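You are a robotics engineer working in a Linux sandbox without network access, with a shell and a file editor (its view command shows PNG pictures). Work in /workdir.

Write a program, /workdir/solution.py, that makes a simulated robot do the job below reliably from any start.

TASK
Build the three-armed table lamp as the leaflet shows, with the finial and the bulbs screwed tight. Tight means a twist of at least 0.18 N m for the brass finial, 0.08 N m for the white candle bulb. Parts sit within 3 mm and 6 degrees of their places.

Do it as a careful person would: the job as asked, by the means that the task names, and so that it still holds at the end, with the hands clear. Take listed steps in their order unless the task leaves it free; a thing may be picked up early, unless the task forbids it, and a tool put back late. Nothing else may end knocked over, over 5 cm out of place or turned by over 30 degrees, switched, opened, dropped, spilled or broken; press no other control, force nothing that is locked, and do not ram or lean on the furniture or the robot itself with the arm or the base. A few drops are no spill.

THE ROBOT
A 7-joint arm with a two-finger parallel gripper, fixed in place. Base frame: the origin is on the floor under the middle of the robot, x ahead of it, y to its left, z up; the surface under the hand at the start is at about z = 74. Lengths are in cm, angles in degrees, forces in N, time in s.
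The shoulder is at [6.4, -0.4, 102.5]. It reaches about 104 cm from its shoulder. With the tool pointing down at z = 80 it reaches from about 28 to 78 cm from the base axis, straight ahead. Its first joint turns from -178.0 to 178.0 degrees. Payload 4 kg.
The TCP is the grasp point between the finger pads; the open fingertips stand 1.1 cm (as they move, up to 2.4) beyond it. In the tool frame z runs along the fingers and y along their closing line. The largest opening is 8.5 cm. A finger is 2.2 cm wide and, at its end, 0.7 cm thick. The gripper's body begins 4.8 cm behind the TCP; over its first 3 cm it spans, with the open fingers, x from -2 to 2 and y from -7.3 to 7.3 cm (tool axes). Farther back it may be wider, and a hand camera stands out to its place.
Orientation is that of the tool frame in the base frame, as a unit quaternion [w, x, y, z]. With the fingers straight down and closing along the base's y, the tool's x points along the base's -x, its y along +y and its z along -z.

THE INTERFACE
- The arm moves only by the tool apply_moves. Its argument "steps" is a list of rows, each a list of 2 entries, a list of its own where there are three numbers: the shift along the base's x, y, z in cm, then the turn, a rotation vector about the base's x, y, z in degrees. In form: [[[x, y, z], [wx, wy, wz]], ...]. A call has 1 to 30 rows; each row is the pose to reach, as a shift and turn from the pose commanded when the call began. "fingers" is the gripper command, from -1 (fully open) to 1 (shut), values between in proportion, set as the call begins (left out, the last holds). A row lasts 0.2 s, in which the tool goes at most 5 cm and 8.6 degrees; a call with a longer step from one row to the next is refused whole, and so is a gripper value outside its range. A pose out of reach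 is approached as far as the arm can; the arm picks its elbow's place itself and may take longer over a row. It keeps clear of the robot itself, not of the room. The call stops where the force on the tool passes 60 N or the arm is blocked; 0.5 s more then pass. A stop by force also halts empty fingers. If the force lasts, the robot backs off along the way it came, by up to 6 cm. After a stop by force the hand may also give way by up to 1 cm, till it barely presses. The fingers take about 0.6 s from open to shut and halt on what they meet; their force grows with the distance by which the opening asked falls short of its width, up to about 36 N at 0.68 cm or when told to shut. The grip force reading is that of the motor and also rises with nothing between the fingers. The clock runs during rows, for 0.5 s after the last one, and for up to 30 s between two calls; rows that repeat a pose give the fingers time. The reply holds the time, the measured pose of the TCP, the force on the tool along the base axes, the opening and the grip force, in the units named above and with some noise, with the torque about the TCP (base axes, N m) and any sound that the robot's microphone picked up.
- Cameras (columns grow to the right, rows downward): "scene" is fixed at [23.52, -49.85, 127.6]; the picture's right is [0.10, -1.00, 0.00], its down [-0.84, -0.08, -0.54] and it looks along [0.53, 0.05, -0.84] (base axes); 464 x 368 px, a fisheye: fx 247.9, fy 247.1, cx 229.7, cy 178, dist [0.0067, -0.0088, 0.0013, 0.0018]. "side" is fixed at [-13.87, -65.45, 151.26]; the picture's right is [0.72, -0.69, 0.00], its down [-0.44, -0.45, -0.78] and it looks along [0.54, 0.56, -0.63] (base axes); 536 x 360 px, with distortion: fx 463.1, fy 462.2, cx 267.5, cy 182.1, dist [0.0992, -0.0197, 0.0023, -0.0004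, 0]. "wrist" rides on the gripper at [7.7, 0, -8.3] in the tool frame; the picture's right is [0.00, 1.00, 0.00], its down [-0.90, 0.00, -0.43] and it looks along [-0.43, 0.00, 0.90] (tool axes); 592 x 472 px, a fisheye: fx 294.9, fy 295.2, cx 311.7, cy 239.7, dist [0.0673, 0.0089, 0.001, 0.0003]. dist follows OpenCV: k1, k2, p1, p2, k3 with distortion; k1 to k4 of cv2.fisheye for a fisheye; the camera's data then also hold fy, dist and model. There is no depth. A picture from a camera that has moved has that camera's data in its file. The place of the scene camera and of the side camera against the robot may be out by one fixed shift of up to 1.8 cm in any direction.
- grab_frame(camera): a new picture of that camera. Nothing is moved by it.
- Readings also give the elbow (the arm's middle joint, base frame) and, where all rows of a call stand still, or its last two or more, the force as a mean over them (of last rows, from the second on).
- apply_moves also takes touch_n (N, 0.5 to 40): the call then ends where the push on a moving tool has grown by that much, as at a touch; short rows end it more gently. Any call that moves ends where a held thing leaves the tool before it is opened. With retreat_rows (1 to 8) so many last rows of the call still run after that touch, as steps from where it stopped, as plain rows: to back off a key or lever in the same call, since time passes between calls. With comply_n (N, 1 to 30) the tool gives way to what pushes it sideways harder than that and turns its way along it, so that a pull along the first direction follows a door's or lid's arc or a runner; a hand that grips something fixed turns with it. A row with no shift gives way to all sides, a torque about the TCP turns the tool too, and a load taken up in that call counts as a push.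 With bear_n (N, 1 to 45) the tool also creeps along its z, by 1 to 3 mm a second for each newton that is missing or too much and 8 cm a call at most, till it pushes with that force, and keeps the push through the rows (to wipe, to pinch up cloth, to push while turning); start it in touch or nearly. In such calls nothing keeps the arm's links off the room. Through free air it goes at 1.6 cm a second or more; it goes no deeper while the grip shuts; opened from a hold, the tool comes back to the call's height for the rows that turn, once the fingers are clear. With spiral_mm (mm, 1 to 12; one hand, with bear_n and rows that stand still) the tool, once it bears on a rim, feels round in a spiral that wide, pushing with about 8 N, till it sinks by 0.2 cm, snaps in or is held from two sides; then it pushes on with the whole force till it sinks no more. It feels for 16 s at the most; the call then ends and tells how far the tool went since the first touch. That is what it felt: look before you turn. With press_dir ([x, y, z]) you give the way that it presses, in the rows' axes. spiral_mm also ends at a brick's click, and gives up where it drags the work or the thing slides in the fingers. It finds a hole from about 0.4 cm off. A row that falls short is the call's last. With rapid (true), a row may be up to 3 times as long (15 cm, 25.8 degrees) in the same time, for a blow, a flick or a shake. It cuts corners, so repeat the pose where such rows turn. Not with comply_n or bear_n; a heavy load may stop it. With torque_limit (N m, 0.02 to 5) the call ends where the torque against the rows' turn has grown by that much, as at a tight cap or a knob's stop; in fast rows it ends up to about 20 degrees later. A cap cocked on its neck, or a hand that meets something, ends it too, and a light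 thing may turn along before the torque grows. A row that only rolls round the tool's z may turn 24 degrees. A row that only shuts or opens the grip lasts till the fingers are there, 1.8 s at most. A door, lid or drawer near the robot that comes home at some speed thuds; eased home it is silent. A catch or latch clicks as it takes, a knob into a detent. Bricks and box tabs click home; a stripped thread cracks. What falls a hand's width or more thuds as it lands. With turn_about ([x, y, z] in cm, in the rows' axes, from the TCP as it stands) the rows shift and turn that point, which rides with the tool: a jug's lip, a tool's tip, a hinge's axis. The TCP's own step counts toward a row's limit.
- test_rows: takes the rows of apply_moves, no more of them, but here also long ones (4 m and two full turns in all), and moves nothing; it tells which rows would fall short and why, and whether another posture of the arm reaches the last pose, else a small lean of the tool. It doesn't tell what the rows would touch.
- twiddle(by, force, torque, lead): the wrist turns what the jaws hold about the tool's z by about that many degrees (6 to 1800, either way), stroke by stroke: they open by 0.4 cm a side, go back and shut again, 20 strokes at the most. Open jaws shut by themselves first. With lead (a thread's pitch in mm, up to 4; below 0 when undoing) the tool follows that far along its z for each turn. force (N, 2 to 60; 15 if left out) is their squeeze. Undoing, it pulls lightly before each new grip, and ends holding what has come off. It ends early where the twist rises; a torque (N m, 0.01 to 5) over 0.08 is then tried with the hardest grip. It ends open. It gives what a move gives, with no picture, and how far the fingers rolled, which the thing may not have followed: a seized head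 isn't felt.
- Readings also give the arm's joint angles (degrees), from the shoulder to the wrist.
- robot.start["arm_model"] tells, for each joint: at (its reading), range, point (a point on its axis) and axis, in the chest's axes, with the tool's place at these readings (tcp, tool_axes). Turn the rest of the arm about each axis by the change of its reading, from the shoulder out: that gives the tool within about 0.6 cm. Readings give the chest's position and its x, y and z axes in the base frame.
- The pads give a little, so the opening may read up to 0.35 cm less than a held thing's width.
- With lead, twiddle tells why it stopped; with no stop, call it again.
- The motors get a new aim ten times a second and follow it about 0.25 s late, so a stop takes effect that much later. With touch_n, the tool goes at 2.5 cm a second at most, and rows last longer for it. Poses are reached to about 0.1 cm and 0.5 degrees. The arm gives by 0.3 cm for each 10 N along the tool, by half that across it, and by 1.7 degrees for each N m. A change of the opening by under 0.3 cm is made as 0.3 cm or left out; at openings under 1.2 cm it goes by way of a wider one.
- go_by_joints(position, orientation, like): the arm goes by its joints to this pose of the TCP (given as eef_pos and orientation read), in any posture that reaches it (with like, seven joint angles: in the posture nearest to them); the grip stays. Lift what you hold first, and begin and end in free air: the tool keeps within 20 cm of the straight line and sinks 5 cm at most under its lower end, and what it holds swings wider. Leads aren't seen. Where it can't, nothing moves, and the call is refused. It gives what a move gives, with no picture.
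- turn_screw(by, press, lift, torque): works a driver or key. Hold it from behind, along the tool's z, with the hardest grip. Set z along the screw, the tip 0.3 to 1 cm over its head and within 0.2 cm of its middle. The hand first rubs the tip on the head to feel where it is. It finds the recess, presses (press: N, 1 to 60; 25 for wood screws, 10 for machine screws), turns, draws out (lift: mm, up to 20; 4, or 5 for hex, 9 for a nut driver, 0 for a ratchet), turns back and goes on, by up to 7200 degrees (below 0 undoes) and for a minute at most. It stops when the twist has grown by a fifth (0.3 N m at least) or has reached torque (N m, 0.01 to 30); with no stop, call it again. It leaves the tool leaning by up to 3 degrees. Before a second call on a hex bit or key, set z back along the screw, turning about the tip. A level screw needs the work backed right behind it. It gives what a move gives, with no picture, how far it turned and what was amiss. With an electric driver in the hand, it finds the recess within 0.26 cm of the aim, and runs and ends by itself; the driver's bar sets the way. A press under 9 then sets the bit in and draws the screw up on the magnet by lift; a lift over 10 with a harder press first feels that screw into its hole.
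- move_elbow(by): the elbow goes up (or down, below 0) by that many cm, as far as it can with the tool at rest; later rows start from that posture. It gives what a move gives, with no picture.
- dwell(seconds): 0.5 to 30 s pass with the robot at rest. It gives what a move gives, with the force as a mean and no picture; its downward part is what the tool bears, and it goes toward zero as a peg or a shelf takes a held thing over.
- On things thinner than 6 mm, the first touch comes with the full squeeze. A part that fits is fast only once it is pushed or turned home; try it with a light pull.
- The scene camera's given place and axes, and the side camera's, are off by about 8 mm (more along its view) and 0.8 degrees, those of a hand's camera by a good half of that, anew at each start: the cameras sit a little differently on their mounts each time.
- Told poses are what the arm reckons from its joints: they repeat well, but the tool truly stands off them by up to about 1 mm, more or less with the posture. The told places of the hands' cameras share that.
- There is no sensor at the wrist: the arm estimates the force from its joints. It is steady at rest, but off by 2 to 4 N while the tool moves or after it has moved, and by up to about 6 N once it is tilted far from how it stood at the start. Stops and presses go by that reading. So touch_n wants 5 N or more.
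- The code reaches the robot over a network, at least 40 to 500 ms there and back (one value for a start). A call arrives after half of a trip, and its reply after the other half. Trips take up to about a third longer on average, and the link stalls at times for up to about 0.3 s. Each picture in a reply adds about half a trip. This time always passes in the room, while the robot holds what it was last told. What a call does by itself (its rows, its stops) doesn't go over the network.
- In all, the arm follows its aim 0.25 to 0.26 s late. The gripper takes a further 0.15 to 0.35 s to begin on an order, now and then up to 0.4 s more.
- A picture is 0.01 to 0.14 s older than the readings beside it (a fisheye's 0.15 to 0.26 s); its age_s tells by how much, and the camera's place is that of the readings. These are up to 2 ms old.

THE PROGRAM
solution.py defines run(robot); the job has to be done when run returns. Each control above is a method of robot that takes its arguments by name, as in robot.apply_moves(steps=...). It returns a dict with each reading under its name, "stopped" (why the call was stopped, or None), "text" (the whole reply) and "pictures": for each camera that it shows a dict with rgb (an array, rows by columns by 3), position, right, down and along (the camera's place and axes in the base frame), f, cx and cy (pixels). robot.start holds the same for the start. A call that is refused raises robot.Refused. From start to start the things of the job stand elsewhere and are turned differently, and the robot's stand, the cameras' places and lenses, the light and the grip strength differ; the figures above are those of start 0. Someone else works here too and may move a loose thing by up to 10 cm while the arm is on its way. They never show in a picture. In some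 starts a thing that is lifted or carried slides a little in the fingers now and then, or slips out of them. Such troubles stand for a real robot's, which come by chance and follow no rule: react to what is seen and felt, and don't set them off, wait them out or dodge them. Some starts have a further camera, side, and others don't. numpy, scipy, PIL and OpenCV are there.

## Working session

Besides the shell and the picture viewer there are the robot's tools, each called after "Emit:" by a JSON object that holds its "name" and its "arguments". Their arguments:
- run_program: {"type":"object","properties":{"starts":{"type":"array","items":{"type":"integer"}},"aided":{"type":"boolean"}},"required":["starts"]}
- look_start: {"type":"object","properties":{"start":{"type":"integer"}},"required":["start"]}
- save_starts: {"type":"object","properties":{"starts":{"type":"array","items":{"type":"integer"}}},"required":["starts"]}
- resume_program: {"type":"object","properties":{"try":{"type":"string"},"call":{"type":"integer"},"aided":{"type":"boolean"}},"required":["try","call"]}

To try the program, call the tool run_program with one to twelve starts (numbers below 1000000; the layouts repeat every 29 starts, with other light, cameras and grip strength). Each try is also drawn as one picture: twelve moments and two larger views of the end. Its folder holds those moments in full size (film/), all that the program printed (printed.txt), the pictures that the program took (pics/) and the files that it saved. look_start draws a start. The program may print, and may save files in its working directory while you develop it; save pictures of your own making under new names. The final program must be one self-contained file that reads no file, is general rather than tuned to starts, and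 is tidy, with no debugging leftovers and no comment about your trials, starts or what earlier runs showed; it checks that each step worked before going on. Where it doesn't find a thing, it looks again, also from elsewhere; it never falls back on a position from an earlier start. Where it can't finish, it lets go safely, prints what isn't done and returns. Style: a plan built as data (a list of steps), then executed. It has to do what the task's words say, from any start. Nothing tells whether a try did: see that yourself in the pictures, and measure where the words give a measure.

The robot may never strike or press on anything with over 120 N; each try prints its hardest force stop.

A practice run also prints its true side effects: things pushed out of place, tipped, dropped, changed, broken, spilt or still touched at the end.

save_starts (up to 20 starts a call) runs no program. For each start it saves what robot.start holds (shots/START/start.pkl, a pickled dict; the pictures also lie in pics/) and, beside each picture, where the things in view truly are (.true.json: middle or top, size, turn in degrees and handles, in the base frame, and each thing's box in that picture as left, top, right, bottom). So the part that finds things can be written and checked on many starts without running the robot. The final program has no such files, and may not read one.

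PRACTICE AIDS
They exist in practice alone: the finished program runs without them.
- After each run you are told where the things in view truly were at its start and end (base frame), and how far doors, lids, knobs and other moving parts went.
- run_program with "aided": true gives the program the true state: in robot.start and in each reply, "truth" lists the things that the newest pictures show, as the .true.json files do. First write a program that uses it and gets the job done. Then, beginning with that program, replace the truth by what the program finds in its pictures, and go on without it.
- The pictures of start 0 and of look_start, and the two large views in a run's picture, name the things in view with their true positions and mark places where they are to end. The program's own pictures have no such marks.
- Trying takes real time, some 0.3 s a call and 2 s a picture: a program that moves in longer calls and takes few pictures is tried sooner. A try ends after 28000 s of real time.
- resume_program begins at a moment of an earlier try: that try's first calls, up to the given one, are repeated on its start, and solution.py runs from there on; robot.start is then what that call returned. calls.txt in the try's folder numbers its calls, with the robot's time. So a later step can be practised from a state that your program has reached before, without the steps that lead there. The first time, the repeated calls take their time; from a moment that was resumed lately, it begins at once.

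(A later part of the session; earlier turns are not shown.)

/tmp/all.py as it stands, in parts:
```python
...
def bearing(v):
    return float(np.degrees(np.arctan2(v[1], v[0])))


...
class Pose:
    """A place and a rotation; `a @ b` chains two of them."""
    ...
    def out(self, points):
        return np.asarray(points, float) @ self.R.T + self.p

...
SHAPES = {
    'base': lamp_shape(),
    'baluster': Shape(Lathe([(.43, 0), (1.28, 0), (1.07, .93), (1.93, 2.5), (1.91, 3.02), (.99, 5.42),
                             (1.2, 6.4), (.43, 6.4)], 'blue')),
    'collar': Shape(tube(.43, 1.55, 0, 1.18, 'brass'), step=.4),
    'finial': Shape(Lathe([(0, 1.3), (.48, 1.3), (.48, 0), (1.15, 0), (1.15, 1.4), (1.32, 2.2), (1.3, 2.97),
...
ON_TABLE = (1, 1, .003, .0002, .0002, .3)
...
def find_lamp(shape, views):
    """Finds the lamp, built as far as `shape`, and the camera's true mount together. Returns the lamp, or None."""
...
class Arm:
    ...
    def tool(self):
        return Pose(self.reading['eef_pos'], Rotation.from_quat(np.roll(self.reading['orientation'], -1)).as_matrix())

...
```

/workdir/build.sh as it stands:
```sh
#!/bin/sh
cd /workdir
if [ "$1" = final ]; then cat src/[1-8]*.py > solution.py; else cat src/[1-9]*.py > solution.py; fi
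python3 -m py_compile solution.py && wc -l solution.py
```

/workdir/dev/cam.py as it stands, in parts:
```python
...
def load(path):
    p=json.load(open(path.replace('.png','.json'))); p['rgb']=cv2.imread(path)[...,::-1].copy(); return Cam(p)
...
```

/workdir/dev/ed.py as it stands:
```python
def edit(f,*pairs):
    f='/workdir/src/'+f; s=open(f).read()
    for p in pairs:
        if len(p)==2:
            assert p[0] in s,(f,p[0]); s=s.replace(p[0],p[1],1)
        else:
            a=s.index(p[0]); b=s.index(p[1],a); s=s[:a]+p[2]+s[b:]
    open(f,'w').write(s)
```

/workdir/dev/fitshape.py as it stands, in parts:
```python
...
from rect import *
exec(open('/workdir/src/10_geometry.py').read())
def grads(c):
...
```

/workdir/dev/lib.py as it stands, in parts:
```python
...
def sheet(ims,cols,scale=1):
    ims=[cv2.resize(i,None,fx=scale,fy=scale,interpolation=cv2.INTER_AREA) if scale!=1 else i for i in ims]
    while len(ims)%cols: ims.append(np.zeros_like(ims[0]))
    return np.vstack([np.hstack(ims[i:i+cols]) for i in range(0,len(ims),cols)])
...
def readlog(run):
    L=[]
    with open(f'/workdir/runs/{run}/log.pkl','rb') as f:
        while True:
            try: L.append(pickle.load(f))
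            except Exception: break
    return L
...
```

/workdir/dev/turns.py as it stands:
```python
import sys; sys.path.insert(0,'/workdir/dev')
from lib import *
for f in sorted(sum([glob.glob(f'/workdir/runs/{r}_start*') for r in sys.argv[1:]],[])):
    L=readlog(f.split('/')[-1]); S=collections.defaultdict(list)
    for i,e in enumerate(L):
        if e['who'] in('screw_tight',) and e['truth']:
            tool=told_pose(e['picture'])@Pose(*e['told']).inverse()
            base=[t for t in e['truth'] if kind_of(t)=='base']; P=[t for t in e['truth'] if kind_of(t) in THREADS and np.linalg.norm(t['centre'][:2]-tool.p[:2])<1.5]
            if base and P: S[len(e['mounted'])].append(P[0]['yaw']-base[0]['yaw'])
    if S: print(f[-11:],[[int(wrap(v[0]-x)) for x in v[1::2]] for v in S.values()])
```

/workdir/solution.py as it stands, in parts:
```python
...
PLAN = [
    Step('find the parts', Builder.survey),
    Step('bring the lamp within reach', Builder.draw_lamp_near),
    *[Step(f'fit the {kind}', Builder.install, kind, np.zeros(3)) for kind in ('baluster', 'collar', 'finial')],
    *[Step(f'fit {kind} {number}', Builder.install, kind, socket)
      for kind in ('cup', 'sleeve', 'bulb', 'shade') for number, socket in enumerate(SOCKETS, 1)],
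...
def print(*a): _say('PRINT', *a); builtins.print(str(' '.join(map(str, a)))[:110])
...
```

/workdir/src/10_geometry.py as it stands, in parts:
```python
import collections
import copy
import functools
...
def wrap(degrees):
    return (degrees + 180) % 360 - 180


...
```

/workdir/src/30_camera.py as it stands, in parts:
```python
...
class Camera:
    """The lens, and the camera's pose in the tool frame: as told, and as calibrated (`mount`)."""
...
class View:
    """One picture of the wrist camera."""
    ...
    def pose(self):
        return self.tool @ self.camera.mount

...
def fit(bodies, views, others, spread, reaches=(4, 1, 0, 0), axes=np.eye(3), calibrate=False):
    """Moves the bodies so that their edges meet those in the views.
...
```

```bash
cd /workdir; cat > /tmp/p.py <<'E'
import sys; sys.path.insert(0,'/workdir/dev')
from lib import *
L=readlog('026_start55'); idx=[74]+[i for i,e in enumerate(L) if e['who']=='screw_tight'][-1:]
cv2.imwrite('/workdir/v/s.png',sheet([cv2.imdecode(L[i]['picture']['rgb'],1)[...,::-1] for i in idx],2,1.2))
E
python3 /tmp/p.py
```

```text
(no output)
```

View /workdir/v/s.png

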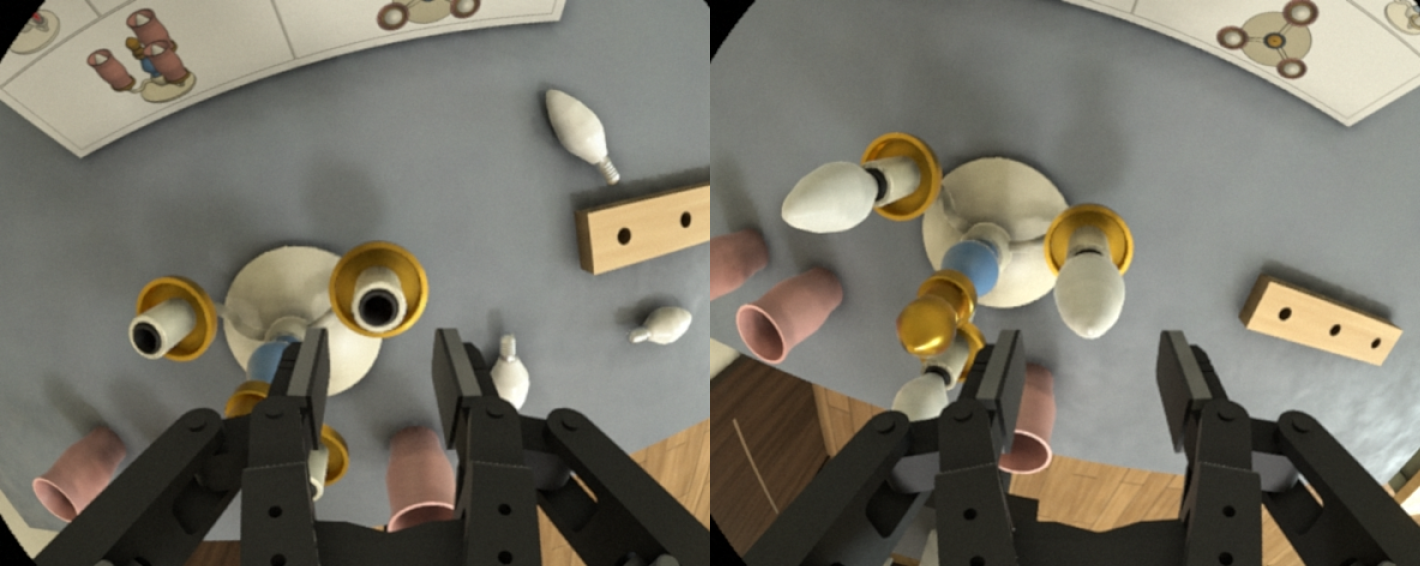

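```bash
cd /workdir/dev; cat > /tmp/e.py <<'E'
from ed import edit
edit('10_geometry.py',("import collections\n",'''"""Builds the three-armed table lamp, in the order of its leaflet. The list of steps is PLAN, at the end.

The wrist camera finds each thing by its colours, then fits the thing's outline to the edges in the pictures.
Each part is taken in a grip that lets it be stood upright, lined up over its peg by sight, and lowered by touch.
The finial and the bulbs are screwed in until the wrist feels that they are tight.
After any setback the table is looked over anew, and the step is tried again.

Lengths are in cm and angles in degrees, unless radians are named.
"""
import collections
'''))
E
PYTHONPATH=. python3 /tmp/e.py; cd ..; ./build.sh final; awk 'length>120{print FILENAME": "FNR}' solution.py; grep -nE "open\(|pickle|truth|print\(" solution.py; python3 - <<'E'
import re,ast
s=open('/workdir/solution.py').read(); t=ast.parse(s)
names=[n.name for n in ast.walk(t) if isinstance(n,(ast.FunctionDef,ast.ClassDef))]+[x.id for n in t.body if isinstance(n,ast.Assign) for x in n.targets if isinstance(x,ast.Name)]
print('unused',[n for n in set(names) if len(re.findall(r'\b'+n+r'\b',s))<2])
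print(re.findall(r'\n\n\n\n+.*',s))
E
cp solution.py /tmp/final_v1.py
```

```text
1494 solution.py
1470:                print(f'{step.name}: {setback}')
1492:            print('Not done:', ', '.join(rest.name for rest in PLAN[index:]))
1494:    print('The lamp is built.')
unused ['run', '__matmul__', 'wrap']
[]
```

Emit:
{"name": "run_program", "arguments": {"starts": [1015,2031,3047,4063,5080,6096,7112,8128]}}

```text
start 1015: the program ran to its end; ended at 1815 s after 630 calls; force stops 0; side effects: none; picture: runs/027_start1015/film.png
truly, at the start (base frame, cm): cream lamp base middle [54.3, -5.0, 81.1], turned -90.0 degrees; blue china baluster middle [68.7, -28.0, 77.2], turned -107.0 degrees; brass collar middle [34.1, -11.0, 74.6], turned -135.0 degrees; brass shade cup middle [35.2, 14.5, 74.7], turned 2.0 degrees; cream candle sleeve middle [64.3, -44.2, 75.9], turned -107.0 degrees; pink tulip shade middle [72.3, 29.0, 78.9], turned -150.0 degrees; brass shade cup middle [41.1, 28.7, 74.7], turned -171.0 degrees; cream candle sleeve middle [48.1, -19.2, 75.9], turned -178.0 degrees; pink tulip shade middle [31.7, 1.5, 78.9], turned -153.0 degrees; brass shade cup middle [52.9, 30.8, 74.7], turned 21.0 degrees; cream candle sleeve middle [33.3, -19.7, 75.9], turned 150.0 degrees; pink tulip shade middle [46.0, 12.4, 78.9], turned 32.0 degrees; brass finial middle [33.7, -28.4, 75.4], turned -122.0 degrees; white candle bulb middle [41.5, -37.0, 75.6], turned 26.0 degrees; white candle bulb middle [41.8, -6.8, 75.6], turned -140.0 degrees; white candle bulb middle [50.9, -52.5, 75.6], turned -94.0 degrees
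truly, at the end (base frame, cm): cream lamp base middle [54.3, -5.0, 81.1], turned -91.0 degrees; blue china baluster middle [53.1, -5.0, 82.7], turned -88.0 degrees; brass collar middle [53.1, -5.0, 86.5], turned -125.0 degrees; brass shade cup middle [60.8, -5.0, 80.7], turned -36.0 degrees; cream candle sleeve middle [60.9, -5.1, 82.4], turned -104.0 degrees; pink tulip shade middle [60.9, -5.0, 85.4], turned 175.0 degrees; brass shade cup middle [49.1, -11.7, 80.7], turned 159.0 degrees; cream candle sleeve middle [49.1, -11.7, 82.4], turned -178.0 degrees; pink tulip shade middle [49.0, -11.6, 85.4], turned -168.0 degrees; brass shade cup middle [49.2, 1.9, 80.7], turned -24.0 degrees; cream candle sleeve middle [49.2, 1.8, 82.4], turned -180.0 degrees; pink tulip shade middle [49.2, 1.9, 85.4], turned 17.0 degrees; brass finial middle [53.0, -5.0, 89.2], turned -117.0 degrees; white candle bulb middle [49.1, -11.7, 87.0], turned -118.0 degrees; white candle bulb middle [60.8, -5.1, 87.0], turned 63.0 degrees; white candle bulb middle [49.2, 1.8, 87.1], turned 49.0 degrees
fit cup 3: the fingers closed to 0.0 cm on the cup
The lamp is built.

start 2031: the program ran to its end; ended at 1508 s after 615 calls; force stops 0; side effects: none; picture: runs/027_start2031/film.png
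truly, at the start (base frame, cm): cream lamp base middle [56.6, -4.5, 81.1], turned -88.0 degrees; blue china baluster middle [40.4, -9.2, 77.2], turned 77.0 degrees; brass collar middle [62.9, -48.6, 74.6], turned 137.0 degrees; brass shade cup middle [58.9, 20.5, 74.7], turned -118.0 degrees; cream candle sleeve middle [40.4, 3.7, 75.9], turned -161.0 degrees; pink tulip shade middle [47.9, 25.1, 78.9], turned 24.0 degrees; brass shade cup middle [35.6, 23.9, 74.7], turned 166.0 degrees; cream candle sleeve middle [39.1, -30.7, 75.9], turned -111.0 degrees; pink tulip shade middle [32.4, 8.4, 78.9], turned -159.0 degrees; brass shade cup middle [65.7, 37.2, 74.7], turned -99.0 degrees; cream candle sleeve middle [64.4, -23.2, 75.9], turned -147.0 degrees; pink tulip shade middle [46.5, 41.3, 78.9], turned -160.0 degrees; brass finial middle [43.7, 9.6, 75.4], turned -128.0 degrees; white candle bulb middle [54.8, -20.4, 75.6], turned -103.0 degrees; white candle bulb middle [60.8, -36.1, 75.6], turned 146.0 degrees; white candle bulb middle [43.0, -18.1, 75.6], turned 105.0 degrees
truly, at the end (base frame, cm): cream lamp base middle [56.6, -4.5, 81.1], turned -88.0 degrees; blue china baluster middle [55.4, -4.5, 82.7], turned 92.0 degrees; brass collar middle [55.4, -4.5, 86.5], turned -180.0 degrees; brass shade cup middle [51.2, 2.1, 80.7], turned -148.0 degrees; cream candle sleeve middle [51.7, -11.4, 82.4], turned -177.0 degrees; pink tulip shade middle [51.3, 2.2, 85.4], turned -6.0 degrees; brass shade cup middle [63.2, -4.2, 80.7], turned 77.0 degrees; cream candle sleeve middle [63.1, -4.3, 82.4], turned -69.0 degrees; pink tulip shade middle [51.8, -11.4, 85.4], turned 171.0 degrees; brass shade cup middle [51.7, -11.4, 80.7], turned -113.0 degrees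; cream candle sleeve middle [51.2, 2.0, 82.4], turned -133.0 degrees; pink tulip shade middle [63.3, -4.2, 85.4], turned 156.0 degrees; brass finial middle [55.3, -4.6, 89.2], turned -118.0 degrees; white candle bulb middle [51.2, 2.0, 87.0], turned 78.0 degrees; white candle bulb middle [63.1, -4.3, 87.1], turned -116.0 degrees; white candle bulb middle [51.7, -11.5, 87.1], turned -151.0 degrees
The lamp is built.

start 3047: the program ran to its end; ended at 1545 s after 641 calls; force stops 0; side effects: none; picture: runs/027_start3047/film.png
truly, at the start (base frame, cm): cream lamp base middle [55.1, -3.0, 81.1], turned -93.0 degrees; blue china baluster middle [46.6, -18.6, 77.2], turned -60.0 degrees; brass collar middle [45.9, -38.5, 74.6], turned 39.0 degrees; brass shade cup middle [39.1, 4.9, 74.7], turned 47.0 degrees; cream candle sleeve middle [40.5, -47.8, 75.9], turned 111.0 degrees; pink tulip shade middle [47.0, 35.6, 78.9], turned 76.0 degrees; brass shade cup middle [34.6, 15.8, 74.7], turned 112.0 degrees; cream candle sleeve middle [33.4, -6.5, 75.9], turned -50.0 degrees; pink tulip shade middle [47.2, 14.7, 78.9], turned -126.0 degrees; brass shade cup middle [31.8, 38.5, 74.7], turned -97.0 degrees; cream candle sleeve middle [46.6, -26.2, 75.9], turned -86.0 degrees; pink tulip shade middle [43.5, 23.9, 78.9], turned 16.0 degrees; brass finial middle [62.7, 13.7, 75.4], turned -147.0 degrees; white candle bulb middle [72.7, -26.4, 75.6], turned -16.0 degrees; white candle bulb middle [40.3, -21.1, 75.6], turned 22.0 degrees; white candle bulb middle [33.8, -23.1, 75.6], turned 53.0 degrees
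truly, at the end (base frame, cm): cream lamp base middle [54.7, -3.3, 81.1], turned -99.0 degrees; blue china baluster middle [53.4, -3.1, 82.7], turned -50.0 degrees; brass collar middle [53.5, -3.1, 86.5], turned 78.0 degrees; brass shade cup middle [48.5, -9.2, 80.7], turned 88.0 degrees; cream candle sleeve middle [48.6, -9.2, 82.4], turned 166.0 degrees; pink tulip shade middle [48.6, -9.2, 85.4], turned 16.0 degrees; brass shade cup middle [61.1, -4.4, 80.7], turned 77.0 degrees; cream candle sleeve middle [61.2, -4.3, 82.4], turned -40.0 degrees; pink tulip shade middle [61.1, -4.3, 85.4], turned -155.0 degrees; brass shade cup middle [50.6, 4.2, 80.7], turned -178.0 degrees; cream candle sleeve middle [50.7, 4.1, 82.4], turned -45.0 degrees; pink tulip shade middle [50.6, 4.2, 85.4], turned -14.0 degrees; brass finial middle [53.4, -3.1, 89.2], turned -152.0 degrees; white candle bulb middle [61.1, -4.3, 87.1], turned 64.0 degrees; white candle bulb middle [50.6, 4.1, 87.0], turned 59.0 degrees; white candle bulb middle [48.5, -9.2, 87.0], turned -118.0 degrees
fit sleeve 1: the fingers closed to 0.0 cm on the sleeve
The lamp is built.

start 4063: the program ran to its end; ended at 1631 s after 555 calls; force stops 0; side effects: none; picture: runs/027_start4063/film.png
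truly, at the start (base frame, cm): cream lamp base middle [55.4, 7.2, 81.1], turned 2.0 degrees; blue china baluster middle [42.1, 1.2, 77.2], turned -21.0 degrees; brass collar middle [42.3, 9.9, 74.6], turned -179.0 degrees; brass shade cup middle [49.2, 23.8, 74.7], turned 166.0 degrees; cream candle sleeve middle [43.7, -7.3, 75.9], turned -153.0 degrees; pink tulip shade middle [39.2, 21.4, 78.9], turned 161.0 degrees; brass shade cup middle [50.9, 33.5, 74.7], turned 118.0 degrees; cream candle sleeve middle [53.3, -40.8, 75.9], turned -33.0 degrees; pink tulip shade middle [37.6, 39.9, 78.9], turned 72.0 degrees; brass shade cup middle [59.6, 43.8, 74.7], turned -89.0 degrees; cream candle sleeve middle [63.8, -24.2, 75.9], turned -120.0 degrees; pink tulip shade middle [47.7, 47.5, 78.9], turned 109.0 degrees; brass finial middle [59.2, 20.0, 75.4], turned -123.0 degrees; white candle bulb middle [32.8, 7.4, 75.6], turned -147.0 degrees; white candle bulb middle [68.7, -12.5, 75.6], turned -120.0 degrees; white candle bulb middle [71.5, -25.3, 75.6], turned -35.0 degrees
truly, at the end (base frame, cm): cream lamp base middle [55.4, 7.2, 81.1], turned 2.0 degrees; blue china baluster middle [55.4, 5.9, 82.7], turned -7.0 degrees; brass collar middle [55.4, 5.9, 86.5], turned 165.0 degrees; brass shade cup middle [48.7, 1.9, 80.7], turned 90.0 degrees; cream candle sleeve middle [62.3, 2.2, 82.4], turned -137.0 degrees; pink tulip shade middle [55.2, 13.7, 85.4], turned 147.0 degrees; brass shade cup middle [55.2, 13.7, 80.7], turned 133.0 degrees; cream candle sleeve middle [55.2, 13.7, 82.4], turned 42.0 degrees; pink tulip shade middle [62.3, 2.1, 85.4], turned 27.0 degrees; brass shade cup middle [62.3, 2.2, 80.7], turned -117.0 degrees; cream candle sleeve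 middle [48.8, 1.9, 82.4], turned -90.0 degrees; pink tulip shade middle [48.7, 1.8, 85.4], turned 64.0 degrees; brass finial middle [55.4, 5.9, 89.2], turned -102.0 degrees; white candle bulb middle [48.8, 1.8, 87.0], turned -146.0 degrees; white candle bulb middle [55.2, 13.7, 87.0], turned 95.0 degrees; white candle bulb middle [62.3, 2.2, 87.1], turned -130.0 degrees
The lamp is built.

start 5080: the program ran to its end; ended at 1967 s after 712 calls; force stops 0; side effects: none; picture: runs/027_start5080/film.png
truly, at the start (base frame, cm): cream lamp base middle [40.5, 5.5, 81.1], turned 54.0 degrees; blue china baluster middle [58.5, -6.2, 77.2], turned 10.0 degrees; brass collar middle [55.3, 8.7, 74.6], turned 25.0 degrees; brass shade cup middle [46.5, 33.1, 74.7], turned 178.0 degrees; cream candle sleeve middle [61.6, -1.0, 75.9], turned -98.0 degrees; pink tulip shade middle [43.2, 52.0, 78.9], turned -152.0 degrees; brass shade cup middle [74.1, 43.2, 74.7], turned -93.0 degrees; cream candle sleeve middle [55.1, 1.6, 75.9], turned -69.0 degrees; pink tulip shade middle [57.6, 20.8, 78.9], turned -103.0 degrees; brass shade cup middle [54.9, 30.9, 74.7], turned -83.0 degrees; cream candle sleeve middle [36.7, -9.2, 75.9], turned -101.0 degrees; pink tulip shade middle [53.3, 52.9, 78.9], turned -41.0 degrees; brass finial middle [51.2, -31.6, 75.4], turned 37.0 degrees; white candle bulb middle [66.9, 7.0, 75.6], turned -27.0 degrees; white candle bulb middle [48.6, -22.8, 75.6], turned -3.0 degrees; white candle bulb middle [36.1, -15.7, 75.6], turned 73.0 degrees
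truly, at the end (base frame, cm): cream lamp base middle [40.5, 5.5, 81.1], turned 54.0 degrees; blue china baluster middle [41.6, 4.7, 82.7], turned 13.0 degrees; brass collar middle [41.5, 4.7, 86.5], turned 40.0 degrees; brass shade cup middle [48.7, 7.8, 80.7], turned 118.0 degrees; cream candle sleeve middle [48.7, 7.8, 82.4], turned -84.0 degrees; pink tulip shade middle [48.8, 7.9, 85.4], turned 158.0 degrees; brass shade cup middle [40.7, -3.0, 80.7], turned -52.0 degrees; cream candle sleeve middle [35.3, 9.3, 82.4], turned -55.0 degrees; pink tulip shade middle [35.3, 9.4, 85.4], turned -102.0 degrees; brass shade cup middle [35.3, 9.3, 80.7], turned -143.0 degrees; cream candle sleeve middle [40.7, -3.1, 82.4], turned -101.0 degrees; pink tulip shade middle [40.7, -3.1, 85.4], turned -97.0 degrees; brass finial middle [41.5, 4.7, 89.2], turned -157.0 degrees; white candle bulb middle [48.7, 7.8, 87.1], turned 65.0 degrees; white candle bulb middle [40.7, -3.1, 87.0], turned -131.0 degrees; white candle bulb middle [35.3, 9.3, 87.0], turned 49.0 degrees
fit the finial: a straight move ended early: stopped in row 5: the held thing left the tool; the commanded pose is now the measured one
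The lamp is built.

start 6096: the program ran to its end; ended at 1528 s after 563 calls; force stops 0; side effects: none; picture: runs/027_start6096/film.png
truly, at the start (base frame, cm): cream lamp base middle [62.4, -0.8, 81.1], turned -81.0 degrees; blue china baluster middle [47.9, -18.6, 77.2], turned 64.0 degrees; brass collar middle [69.1, -31.3, 74.6], turned -50.0 degrees; brass shade cup middle [70.7, 16.7, 74.7], turned 122.0 degrees; cream candle sleeve middle [51.3, -40.0, 75.9], turned 160.0 degrees; pink tulip shade middle [60.3, 26.2, 78.9], turned -125.0 degrees; brass shade cup middle [41.0, 9.8, 74.7], turned -42.0 degrees; cream candle sleeve middle [44.2, -26.8, 75.9], turned 113.0 degrees; pink tulip shade middle [51.4, 16.0, 78.9], turned 154.0 degrees; brass shade cup middle [50.1, 28.9, 74.7], turned -71.0 degrees; cream candle sleeve middle [49.8, -28.2, 75.9], turned -80.0 degrees; pink tulip shade middle [40.5, 22.9, 78.9], turned 115.0 degrees; brass finial middle [67.2, -20.0, 75.4], turned -142.0 degrees; white candle bulb middle [40.7, -41.4, 75.6], turned 37.0 degrees; white candle bulb middle [39.5, -28.8, 75.6], turned 15.0 degrees; white candle bulb middle [61.2, -47.0, 75.6], turned 68.0 degrees
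truly, at the end (base frame, cm): cream lamp base middle [62.4, -0.9, 81.1], turned -81.0 degrees; blue china baluster middle [61.2, -1.1, 82.7], turned 95.0 degrees; brass collar middle [61.2, -1.1, 86.5], turned -20.0 degrees; brass shade cup middle [58.5, -8.4, 80.7], turned 137.0 degrees; cream candle sleeve middle [68.9, 0.2, 82.4], turned -153.0 degrees; pink tulip shade middle [68.9, 0.2, 85.4], turned -155.0 degrees; brass shade cup middle [56.2, 4.9, 80.7], turned -57.0 degrees; cream candle sleeve middle [56.2, 4.9, 82.4], turned 114.0 degrees; pink tulip shade middle [56.3, 4.9, 85.4], turned 138.0 degrees; brass shade cup middle [68.9, 0.3, 80.7], turned -146.0 degrees; cream candle sleeve middle [58.4, -8.4, 82.4], turned -33.0 degrees; pink tulip shade middle [58.5, -8.4, 85.4], turned 70.0 degrees; brass finial middle [61.2, -1.1, 89.2], turned -101.0 degrees; white candle bulb middle [68.9, 0.2, 87.0], turned -116.0 degrees; white candle bulb middle [58.4, -8.4, 87.1], turned -172.0 degrees; white candle bulb middle [56.2, 5.0, 87.1], turned -161.0 degrees
The lamp is built.

start 7112: the program ran to its end; ended at 1664 s after 646 calls; force stops 0; side effects: none; picture: runs/027_start7112/film.png
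truly, at the start (base frame, cm): cream lamp base middle [67.5, 4.3, 81.1], turned 84.0 degrees; blue china baluster middle [46.6, -30.8, 77.2], turned 132.0 degrees; brass collar middle [45.7, -41.0, 74.6], turned -139.0 degrees; brass shade cup middle [49.3, -3.7, 74.7], turned 74.0 degrees; cream candle sleeve middle [72.4, -10.4, 75.9], turned 88.0 degrees; pink tulip shade middle [50.2, 23.0, 78.9], turned -177.0 degrees; brass shade cup middle [51.0, 7.2, 74.7], turned 82.0 degrees; cream candle sleeve middle [42.1, -8.1, 75.9], turned -145.0 degrees; pink tulip shade middle [40.2, 6.6, 78.9], turned 179.0 degrees; brass shade cup middle [71.2, 42.4, 74.7], turned -23.0 degrees; cream candle sleeve middle [70.2, -28.7, 75.9], turned -155.0 degrees; pink tulip shade middle [46.6, 34.9, 78.9], turned 19.0 degrees; brass finial middle [72.6, 18.2, 75.4], turned -158.0 degrees; white candle bulb middle [42.6, -17.3, 75.6], turned -31.0 degrees; white candle bulb middle [52.4, -23.0, 75.6], turned -72.0 degrees; white candle bulb middle [83.3, -18.0, 75.6], turned -49.0 degrees
truly, at the end (base frame, cm): cream lamp base middle [67.5, 4.4, 81.1], turned 83.0 degrees; blue china baluster middle [68.9, 4.2, 82.7], turned 177.0 degrees; brass collar middle [68.8, 4.3, 86.5], turned -95.0 degrees; brass shade cup middle [61.1, 5.2, 80.7], turned 104.0 degrees; cream candle sleeve middle [71.9, -2.9, 82.4], turned 102.0 degrees; pink tulip shade middle [61.1, 5.2, 85.4], turned 153.0 degrees; brass shade cup middle [71.9, -2.9, 80.7], turned 21.0 degrees; cream candle sleeve middle [61.1, 5.2, 82.4], turned -130.0 degrees; pink tulip shade middle [73.6, 10.5, 85.4], turned -166.0 degrees; brass shade cup middle [73.5, 10.5, 80.7], turned -114.0 degrees; cream candle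 sleeve middle [73.5, 10.5, 82.4], turned -127.0 degrees; pink tulip shade middle [71.9, -3.0, 85.4], turned -27.0 degrees; brass finial middle [68.8, 4.2, 89.2], turned -139.0 degrees; white candle bulb middle [61.1, 5.1, 87.0], turned -177.0 degrees; white candle bulb middle [71.9, -2.9, 87.0], turned 169.0 degrees; white candle bulb middle [73.5, 10.5, 87.1], turned 109.0 degrees
The lamp is built.

start 8128: the program ran to its end; ended at 1460 s after 592 calls; force stops 0; side effects: none; picture: runs/027_start8128/film.png
truly, at the start (base frame, cm): cream lamp base middle [66.5, 9.2, 81.1], turned -91.0 degrees; blue china baluster middle [57.6, -3.9, 77.2], turned 9.0 degrees; brass collar middle [51.8, -3.8, 74.6], turned -90.0 degrees; brass shade cup middle [70.8, 22.6, 74.7], turned -83.0 degrees; cream candle sleeve middle [45.1, -11.2, 75.9], turned 39.0 degrees; pink tulip shade middle [63.8, 45.2, 78.9], turned 99.0 degrees; brass shade cup middle [46.5, 32.2, 74.7], turned 128.0 degrees; cream candle sleeve middle [46.4, 11.5, 75.9], turned 116.0 degrees; pink tulip shade middle [44.4, 17.7, 78.9], turned 180.0 degrees; brass shade cup middle [71.7, 33.2, 74.7], turned -88.0 degrees; cream candle sleeve middle [46.9, 0.3, 75.9], turned -141.0 degrees; pink tulip shade middle [59.6, 28.3, 78.9], turned 33.0 degrees; brass finial middle [54.6, -34.8, 75.4], turned 154.0 degrees; white candle bulb middle [70.1, -5.9, 75.6], turned -16.0 degrees; white candle bulb middle [75.2, -9.5, 75.6], turned 85.0 degrees; white candle bulb middle [45.5, -29.7, 75.6], turned -164.0 degrees
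truly, at the end (base frame, cm): cream lamp base middle [66.5, 9.2, 81.1], turned -91.0 degrees; blue china baluster middle [65.2, 9.2, 82.7], turned 10.0 degrees; brass collar middle [65.2, 9.2, 86.5], turned -73.0 degrees; brass shade cup middle [73.0, 9.0, 80.7], turned -54.0 degrees; cream candle sleeve middle [73.0, 9.0, 82.4], turned 69.0 degrees; pink tulip shade middle [61.4, 16.0, 85.4], turned 69.0 degrees; brass shade cup middle [61.2, 2.5, 80.7], turned 94.0 degrees; pink tulip shade middle [73.0, 9.1, 85.4], turned 164.0 degrees; brass shade cup middle [61.4, 16.0, 80.7], turned -133.0 degrees; cream candle sleeve middle [61.2, 2.6, 82.4], turned -141.0 degrees; pink tulip shade middle [61.2, 2.5, 85.4], turned 3.0 degrees; brass finial middle [65.2, 9.2, 89.2], turned -149.0 degrees; white candle bulb middle [73.0, 9.1, 87.1], turned -117.0 degrees; white candle bulb middle [61.4, 16.1, 87.0], turned 102.0 degrees; white candle bulb middle [61.2, 2.5, 87.1], turned -145.0 degrees
The lamp is built.
```

```bash
cd /workdir; cmp solution.py /tmp/final_v1.py && echo same; ls runs | tail -9; ls runs/027_start3047; ls runs/027_start3047/pics | wc -l; ls runs/027_start3047/pics | tail -4; sed -n '1,4p;200,204p' runs/027_start3047/calls.txt | cut -c1-260; grep -n "wrap(" src/[1-8]*.py dev/lib.py dev/turns.py
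```

```text
same
026_start57
027_start1015
027_start2031
027_start3047
027_start4063
027_start5080
027_start6096
027_start7112
027_start8128
calls.txt
film
film.png
pics
printed.txt
solution.py
274
682_wrist.json
682_wrist.png
687_wrist.json
687_wrist.png
1 0.8 s apply_moves
2 3.3 s go_by_joints
3 5.9 s go_by_joints
4 8.5 s go_by_joints
200 525.1 s grab_frame
201 528.5 s apply_moves
202 530.3 s apply_moves
203 531.4 s dwell
204 531.4 s grab_frame
src/10_geometry.py:46:def wrap(degrees):
dev/turns.py:10:    if S: print(f[-11:],[[int(wrap(v[0]-x)) for x in v[1::2]] for v in S.values()])
```

View /workdir/runs/027_start8128/film.png

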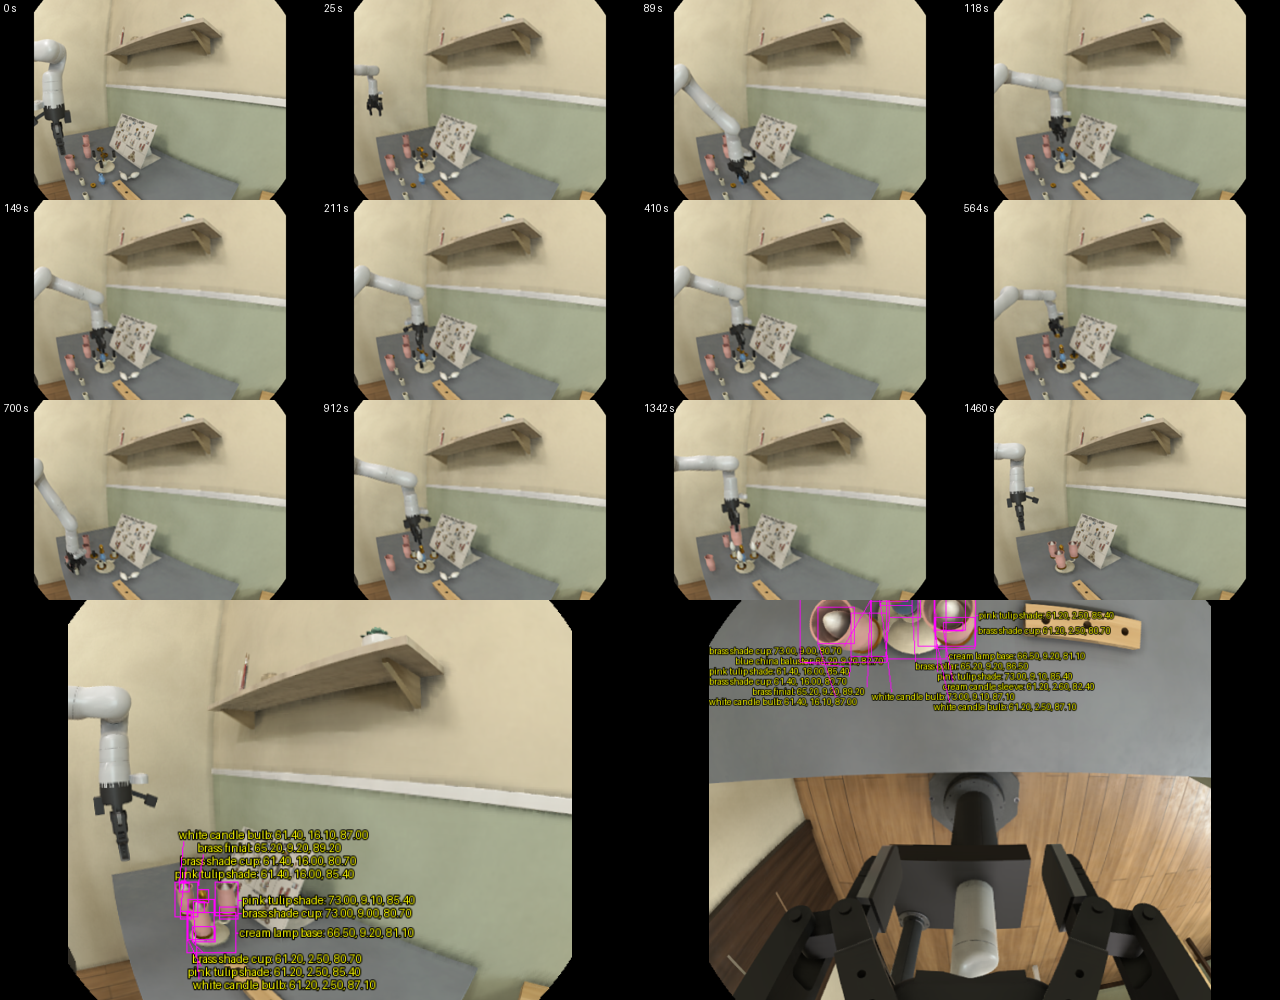

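```bash
cd /workdir; echo "def wrap(d): return (d + 180) % 360 - 180" >> dev/lib.py; cat > dev/track.py <<'E'
import sys; sys.path.insert(0,'/workdir/dev')
from lib import *
def pics(run):
    for f in sorted(glob.glob(f'/workdir/runs/{run}/pics/*_wrist.png'),key=lambda f:int(f.split('/')[-1].split('_')[0])):
        p=json.load(open(f[:-3]+'json')); p['rgb']=cv2.imread(f)[...,::-1].copy(); yield int(f.split('/')[-1].split('_')[0]),p
if __name__=='__main__':
    P=list(pics(sys.argv[1])); cam=Camera(P[0][1],Pose()); cam.told=cam.mount=Pose(*readlog('026_start55')[0]['told'])
    P=[x for x in P if x[0]]
    lamp=find_lamp(SHAPES['base'],[View(cam,p,8.5) for _,p in P[:10]]); out=[]
    for n,p in P[10:]:
        v=View(cam,p,4.5)
        if np.linalg.norm((v.tool.p-lamp.pose.p)[:2])<12:
            fit([lamp],[v],[],ON_TABLE,(14,6,2,0)); out.append(f'{n}:{bearing(lamp.pose.R[:,0]):.1f}')
    print(' '.join(out))
E
python3 dev/track.py 027_start3047; grep twiddle runs/027_start3047/calls.txt | tr '\n' ';'; cat > /tmp/p.py <<'E'
import sys; sys.path.insert(0,'/workdir/dev')
from track import *
P=list(pics('027_start8128'))
cv2.imwrite('/workdir/v/s.png',sheet([P[i][1]['rgb'][...,::-1] for i in (-24,-23,-22,-21)],4,.6))
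E
python3 /tmp/p.py
```

```text
63:116.7 67:116.7 70:116.7 76:116.8 96:116.7 99:116.7 105:116.7 130:119.1 133:112.1 136:113.4 142:123.3 150:124.8 193:122.2 211:120.7 214:120.1 217:119.9 224:116.3 242:116.2 245:116.4 251:116.3 272:116.4 275:116.6 278:116.5 284:116.3 318:116.0 334:116.2 358:116.2 361:116.3 364:116.3 370:116.1 390:116.4 393:116.1 398:117.4 417:116.1 420:116.3 423:116.2 429:116.3 449:116.0 452:115.7 457:117.4 465:117.3 476:115.6 496:115.4 499:115.5 502:115.5 507:115.4 513:115.7 523:114.6 576:112.6 579:110.5 585:112.3 592:114.7 605:114.4 623:114.9 626:114.7 632:114.9 650:116.8 653:122.1 656:125.3 662:125.5 679:122.9 682:122.6 687:124.9
128 284.6 s twiddle;129 344.3 s twiddle;130 393.8 s twiddle;425 992.0 s twiddle;426 1015.9 s twiddle;471 1156.1 s twiddle;472 1180.4 s twiddle;545 1370.3 s twiddle;546 1393.9 s twiddle;
```

View /workdir/v/s.png

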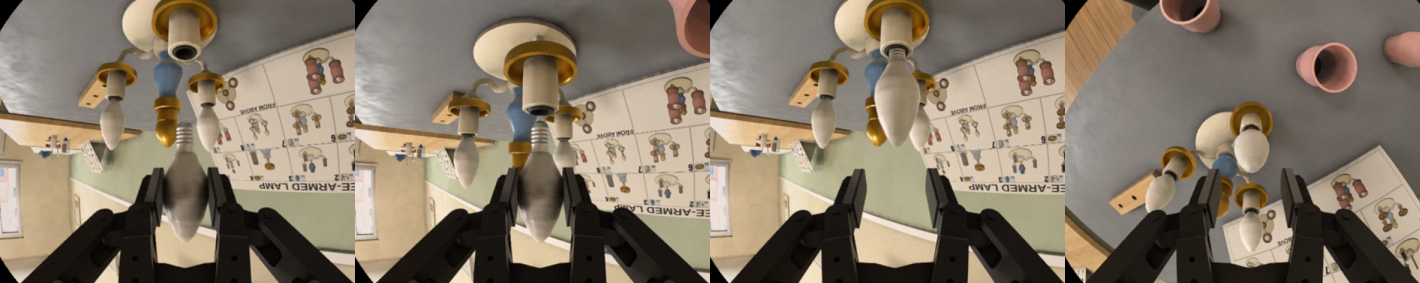

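```bash
cd /workdir/dev; cat > /tmp/e.py <<'E'
from ed import edit
edit('10_geometry.py',('''def wrap(degrees):
    return (degrees + 180) % 360 - 180


''',''))
E
PYTHONPATH=. python3 /tmp/e.py; cd ..; ./build.sh final; python3 - <<'E'
import re,ast
s=open('/workdir/solution.py').read(); t=ast.parse(s)
loads={n.id for n in ast.walk(t) if isinstance(n,ast.Name) and isinstance(n.ctx,ast.Load)}|{n.attr for n in ast.walk(t) if isinstance(n,ast.Attribute) and isinstance(n.ctx,ast.Load)}
defs={n.name for n in ast.walk(t) if isinstance(n,(ast.FunctionDef,ast.ClassDef))}|{n.id for n in ast.walk(t) if isinstance(n,ast.Name) and isinstance(n.ctx,ast.Store)}|{n.attr for n in ast.walk(t) if isinstance(n,ast.Attribute) and isinstance(n.ctx,ast.Store)}|{a.asname or a.name for n in ast.walk(t) if isinstance(n,(ast.Import,ast.ImportFrom)) for a in n.names}
print('never read:',defs-loads)
for f in ast.walk(t):
    if isinstance(f,ast.FunctionDef):
        u={n.id for n in ast.walk(f) if isinstance(n,ast.Name) and isinstance(n.ctx,ast.Store)}|{a.arg for a in f.args.args}
        u-={n.id for n in ast.walk(f) if isinstance(n,ast.Name) and isinstance(n.ctx,ast.Load)}|{'_','self'}
        if u: print(f.name,u)
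E
grep -nE "^\s*# " solution.py | cut -c1-150; diff /tmp/final_v1.py solution.py; python3 -c "import solution; print(len(solution.PLAN))"; cp solution.py /tmp/final_v2.py
```

```text
1490 solution.py
never read: {'__init__', '_', '__matmul__', 'run'}
draw_lamp_near {'step'}
finish {'step'}
23:# ---------------------------------------------------------------- geometry
238:# ---------------------------------------------------------------- the things (cm, each from its foot)
298:# The angles from upright at which a thing can rest on the table.
301:# The angles at which a thing may come to lie after a fall.
303:# How much lower than its round outline a thing lies.
339:# ---------------------------------------------------------------- the wrist camera
548:# ---------------------------------------------------------------- finding things
716:# ---------------------------------------------------------------- the arm
868:# ---------------------------------------------------------------- planning moves
870:# The pads meet a part `height` above its foot, where it is `width` wide, `bite` behind the fingertips.
880:# Where a part is to rest, at which tilt, and from how far above it has to come down.
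882:# A pose of the tool that is reached straight from above, with the joint angles up there.
1043:# ---------------------------------------------------------------- building
1045:# A part's foot passes the `top` of its peg and comes to rest at `height` above the table, give or take `slack`.
1050:# Screwing takes a part `travel` cm down, by `pitch` mm a turn. Twists in N m: the one to `aim` at, and the `least`.
1055:# The tilts at which a part is put down, the best first. A cup that is let go on its edge tips upright.
1057:# How far over the table a part may be let go, where the fingertips stand out below it.
1061:# Sideways offsets at which a part that has landed on a rim is tried again.
1077:    # -- looking
1160:        # One picture tells too little about how far off a rounded part is.
1171:    # -- moving
1214:    # -- handling parts
1387:        # Slowly turned pads creep, so they show less than the twist at which the strokes have stopped.
1396:    # -- the steps of the plan
1470:# ---------------------------------------------------------------- the plan
46,49d45
< def wrap(degrees):
<     return (degrees + 180) % 360 - 180
< 
< 
18
```

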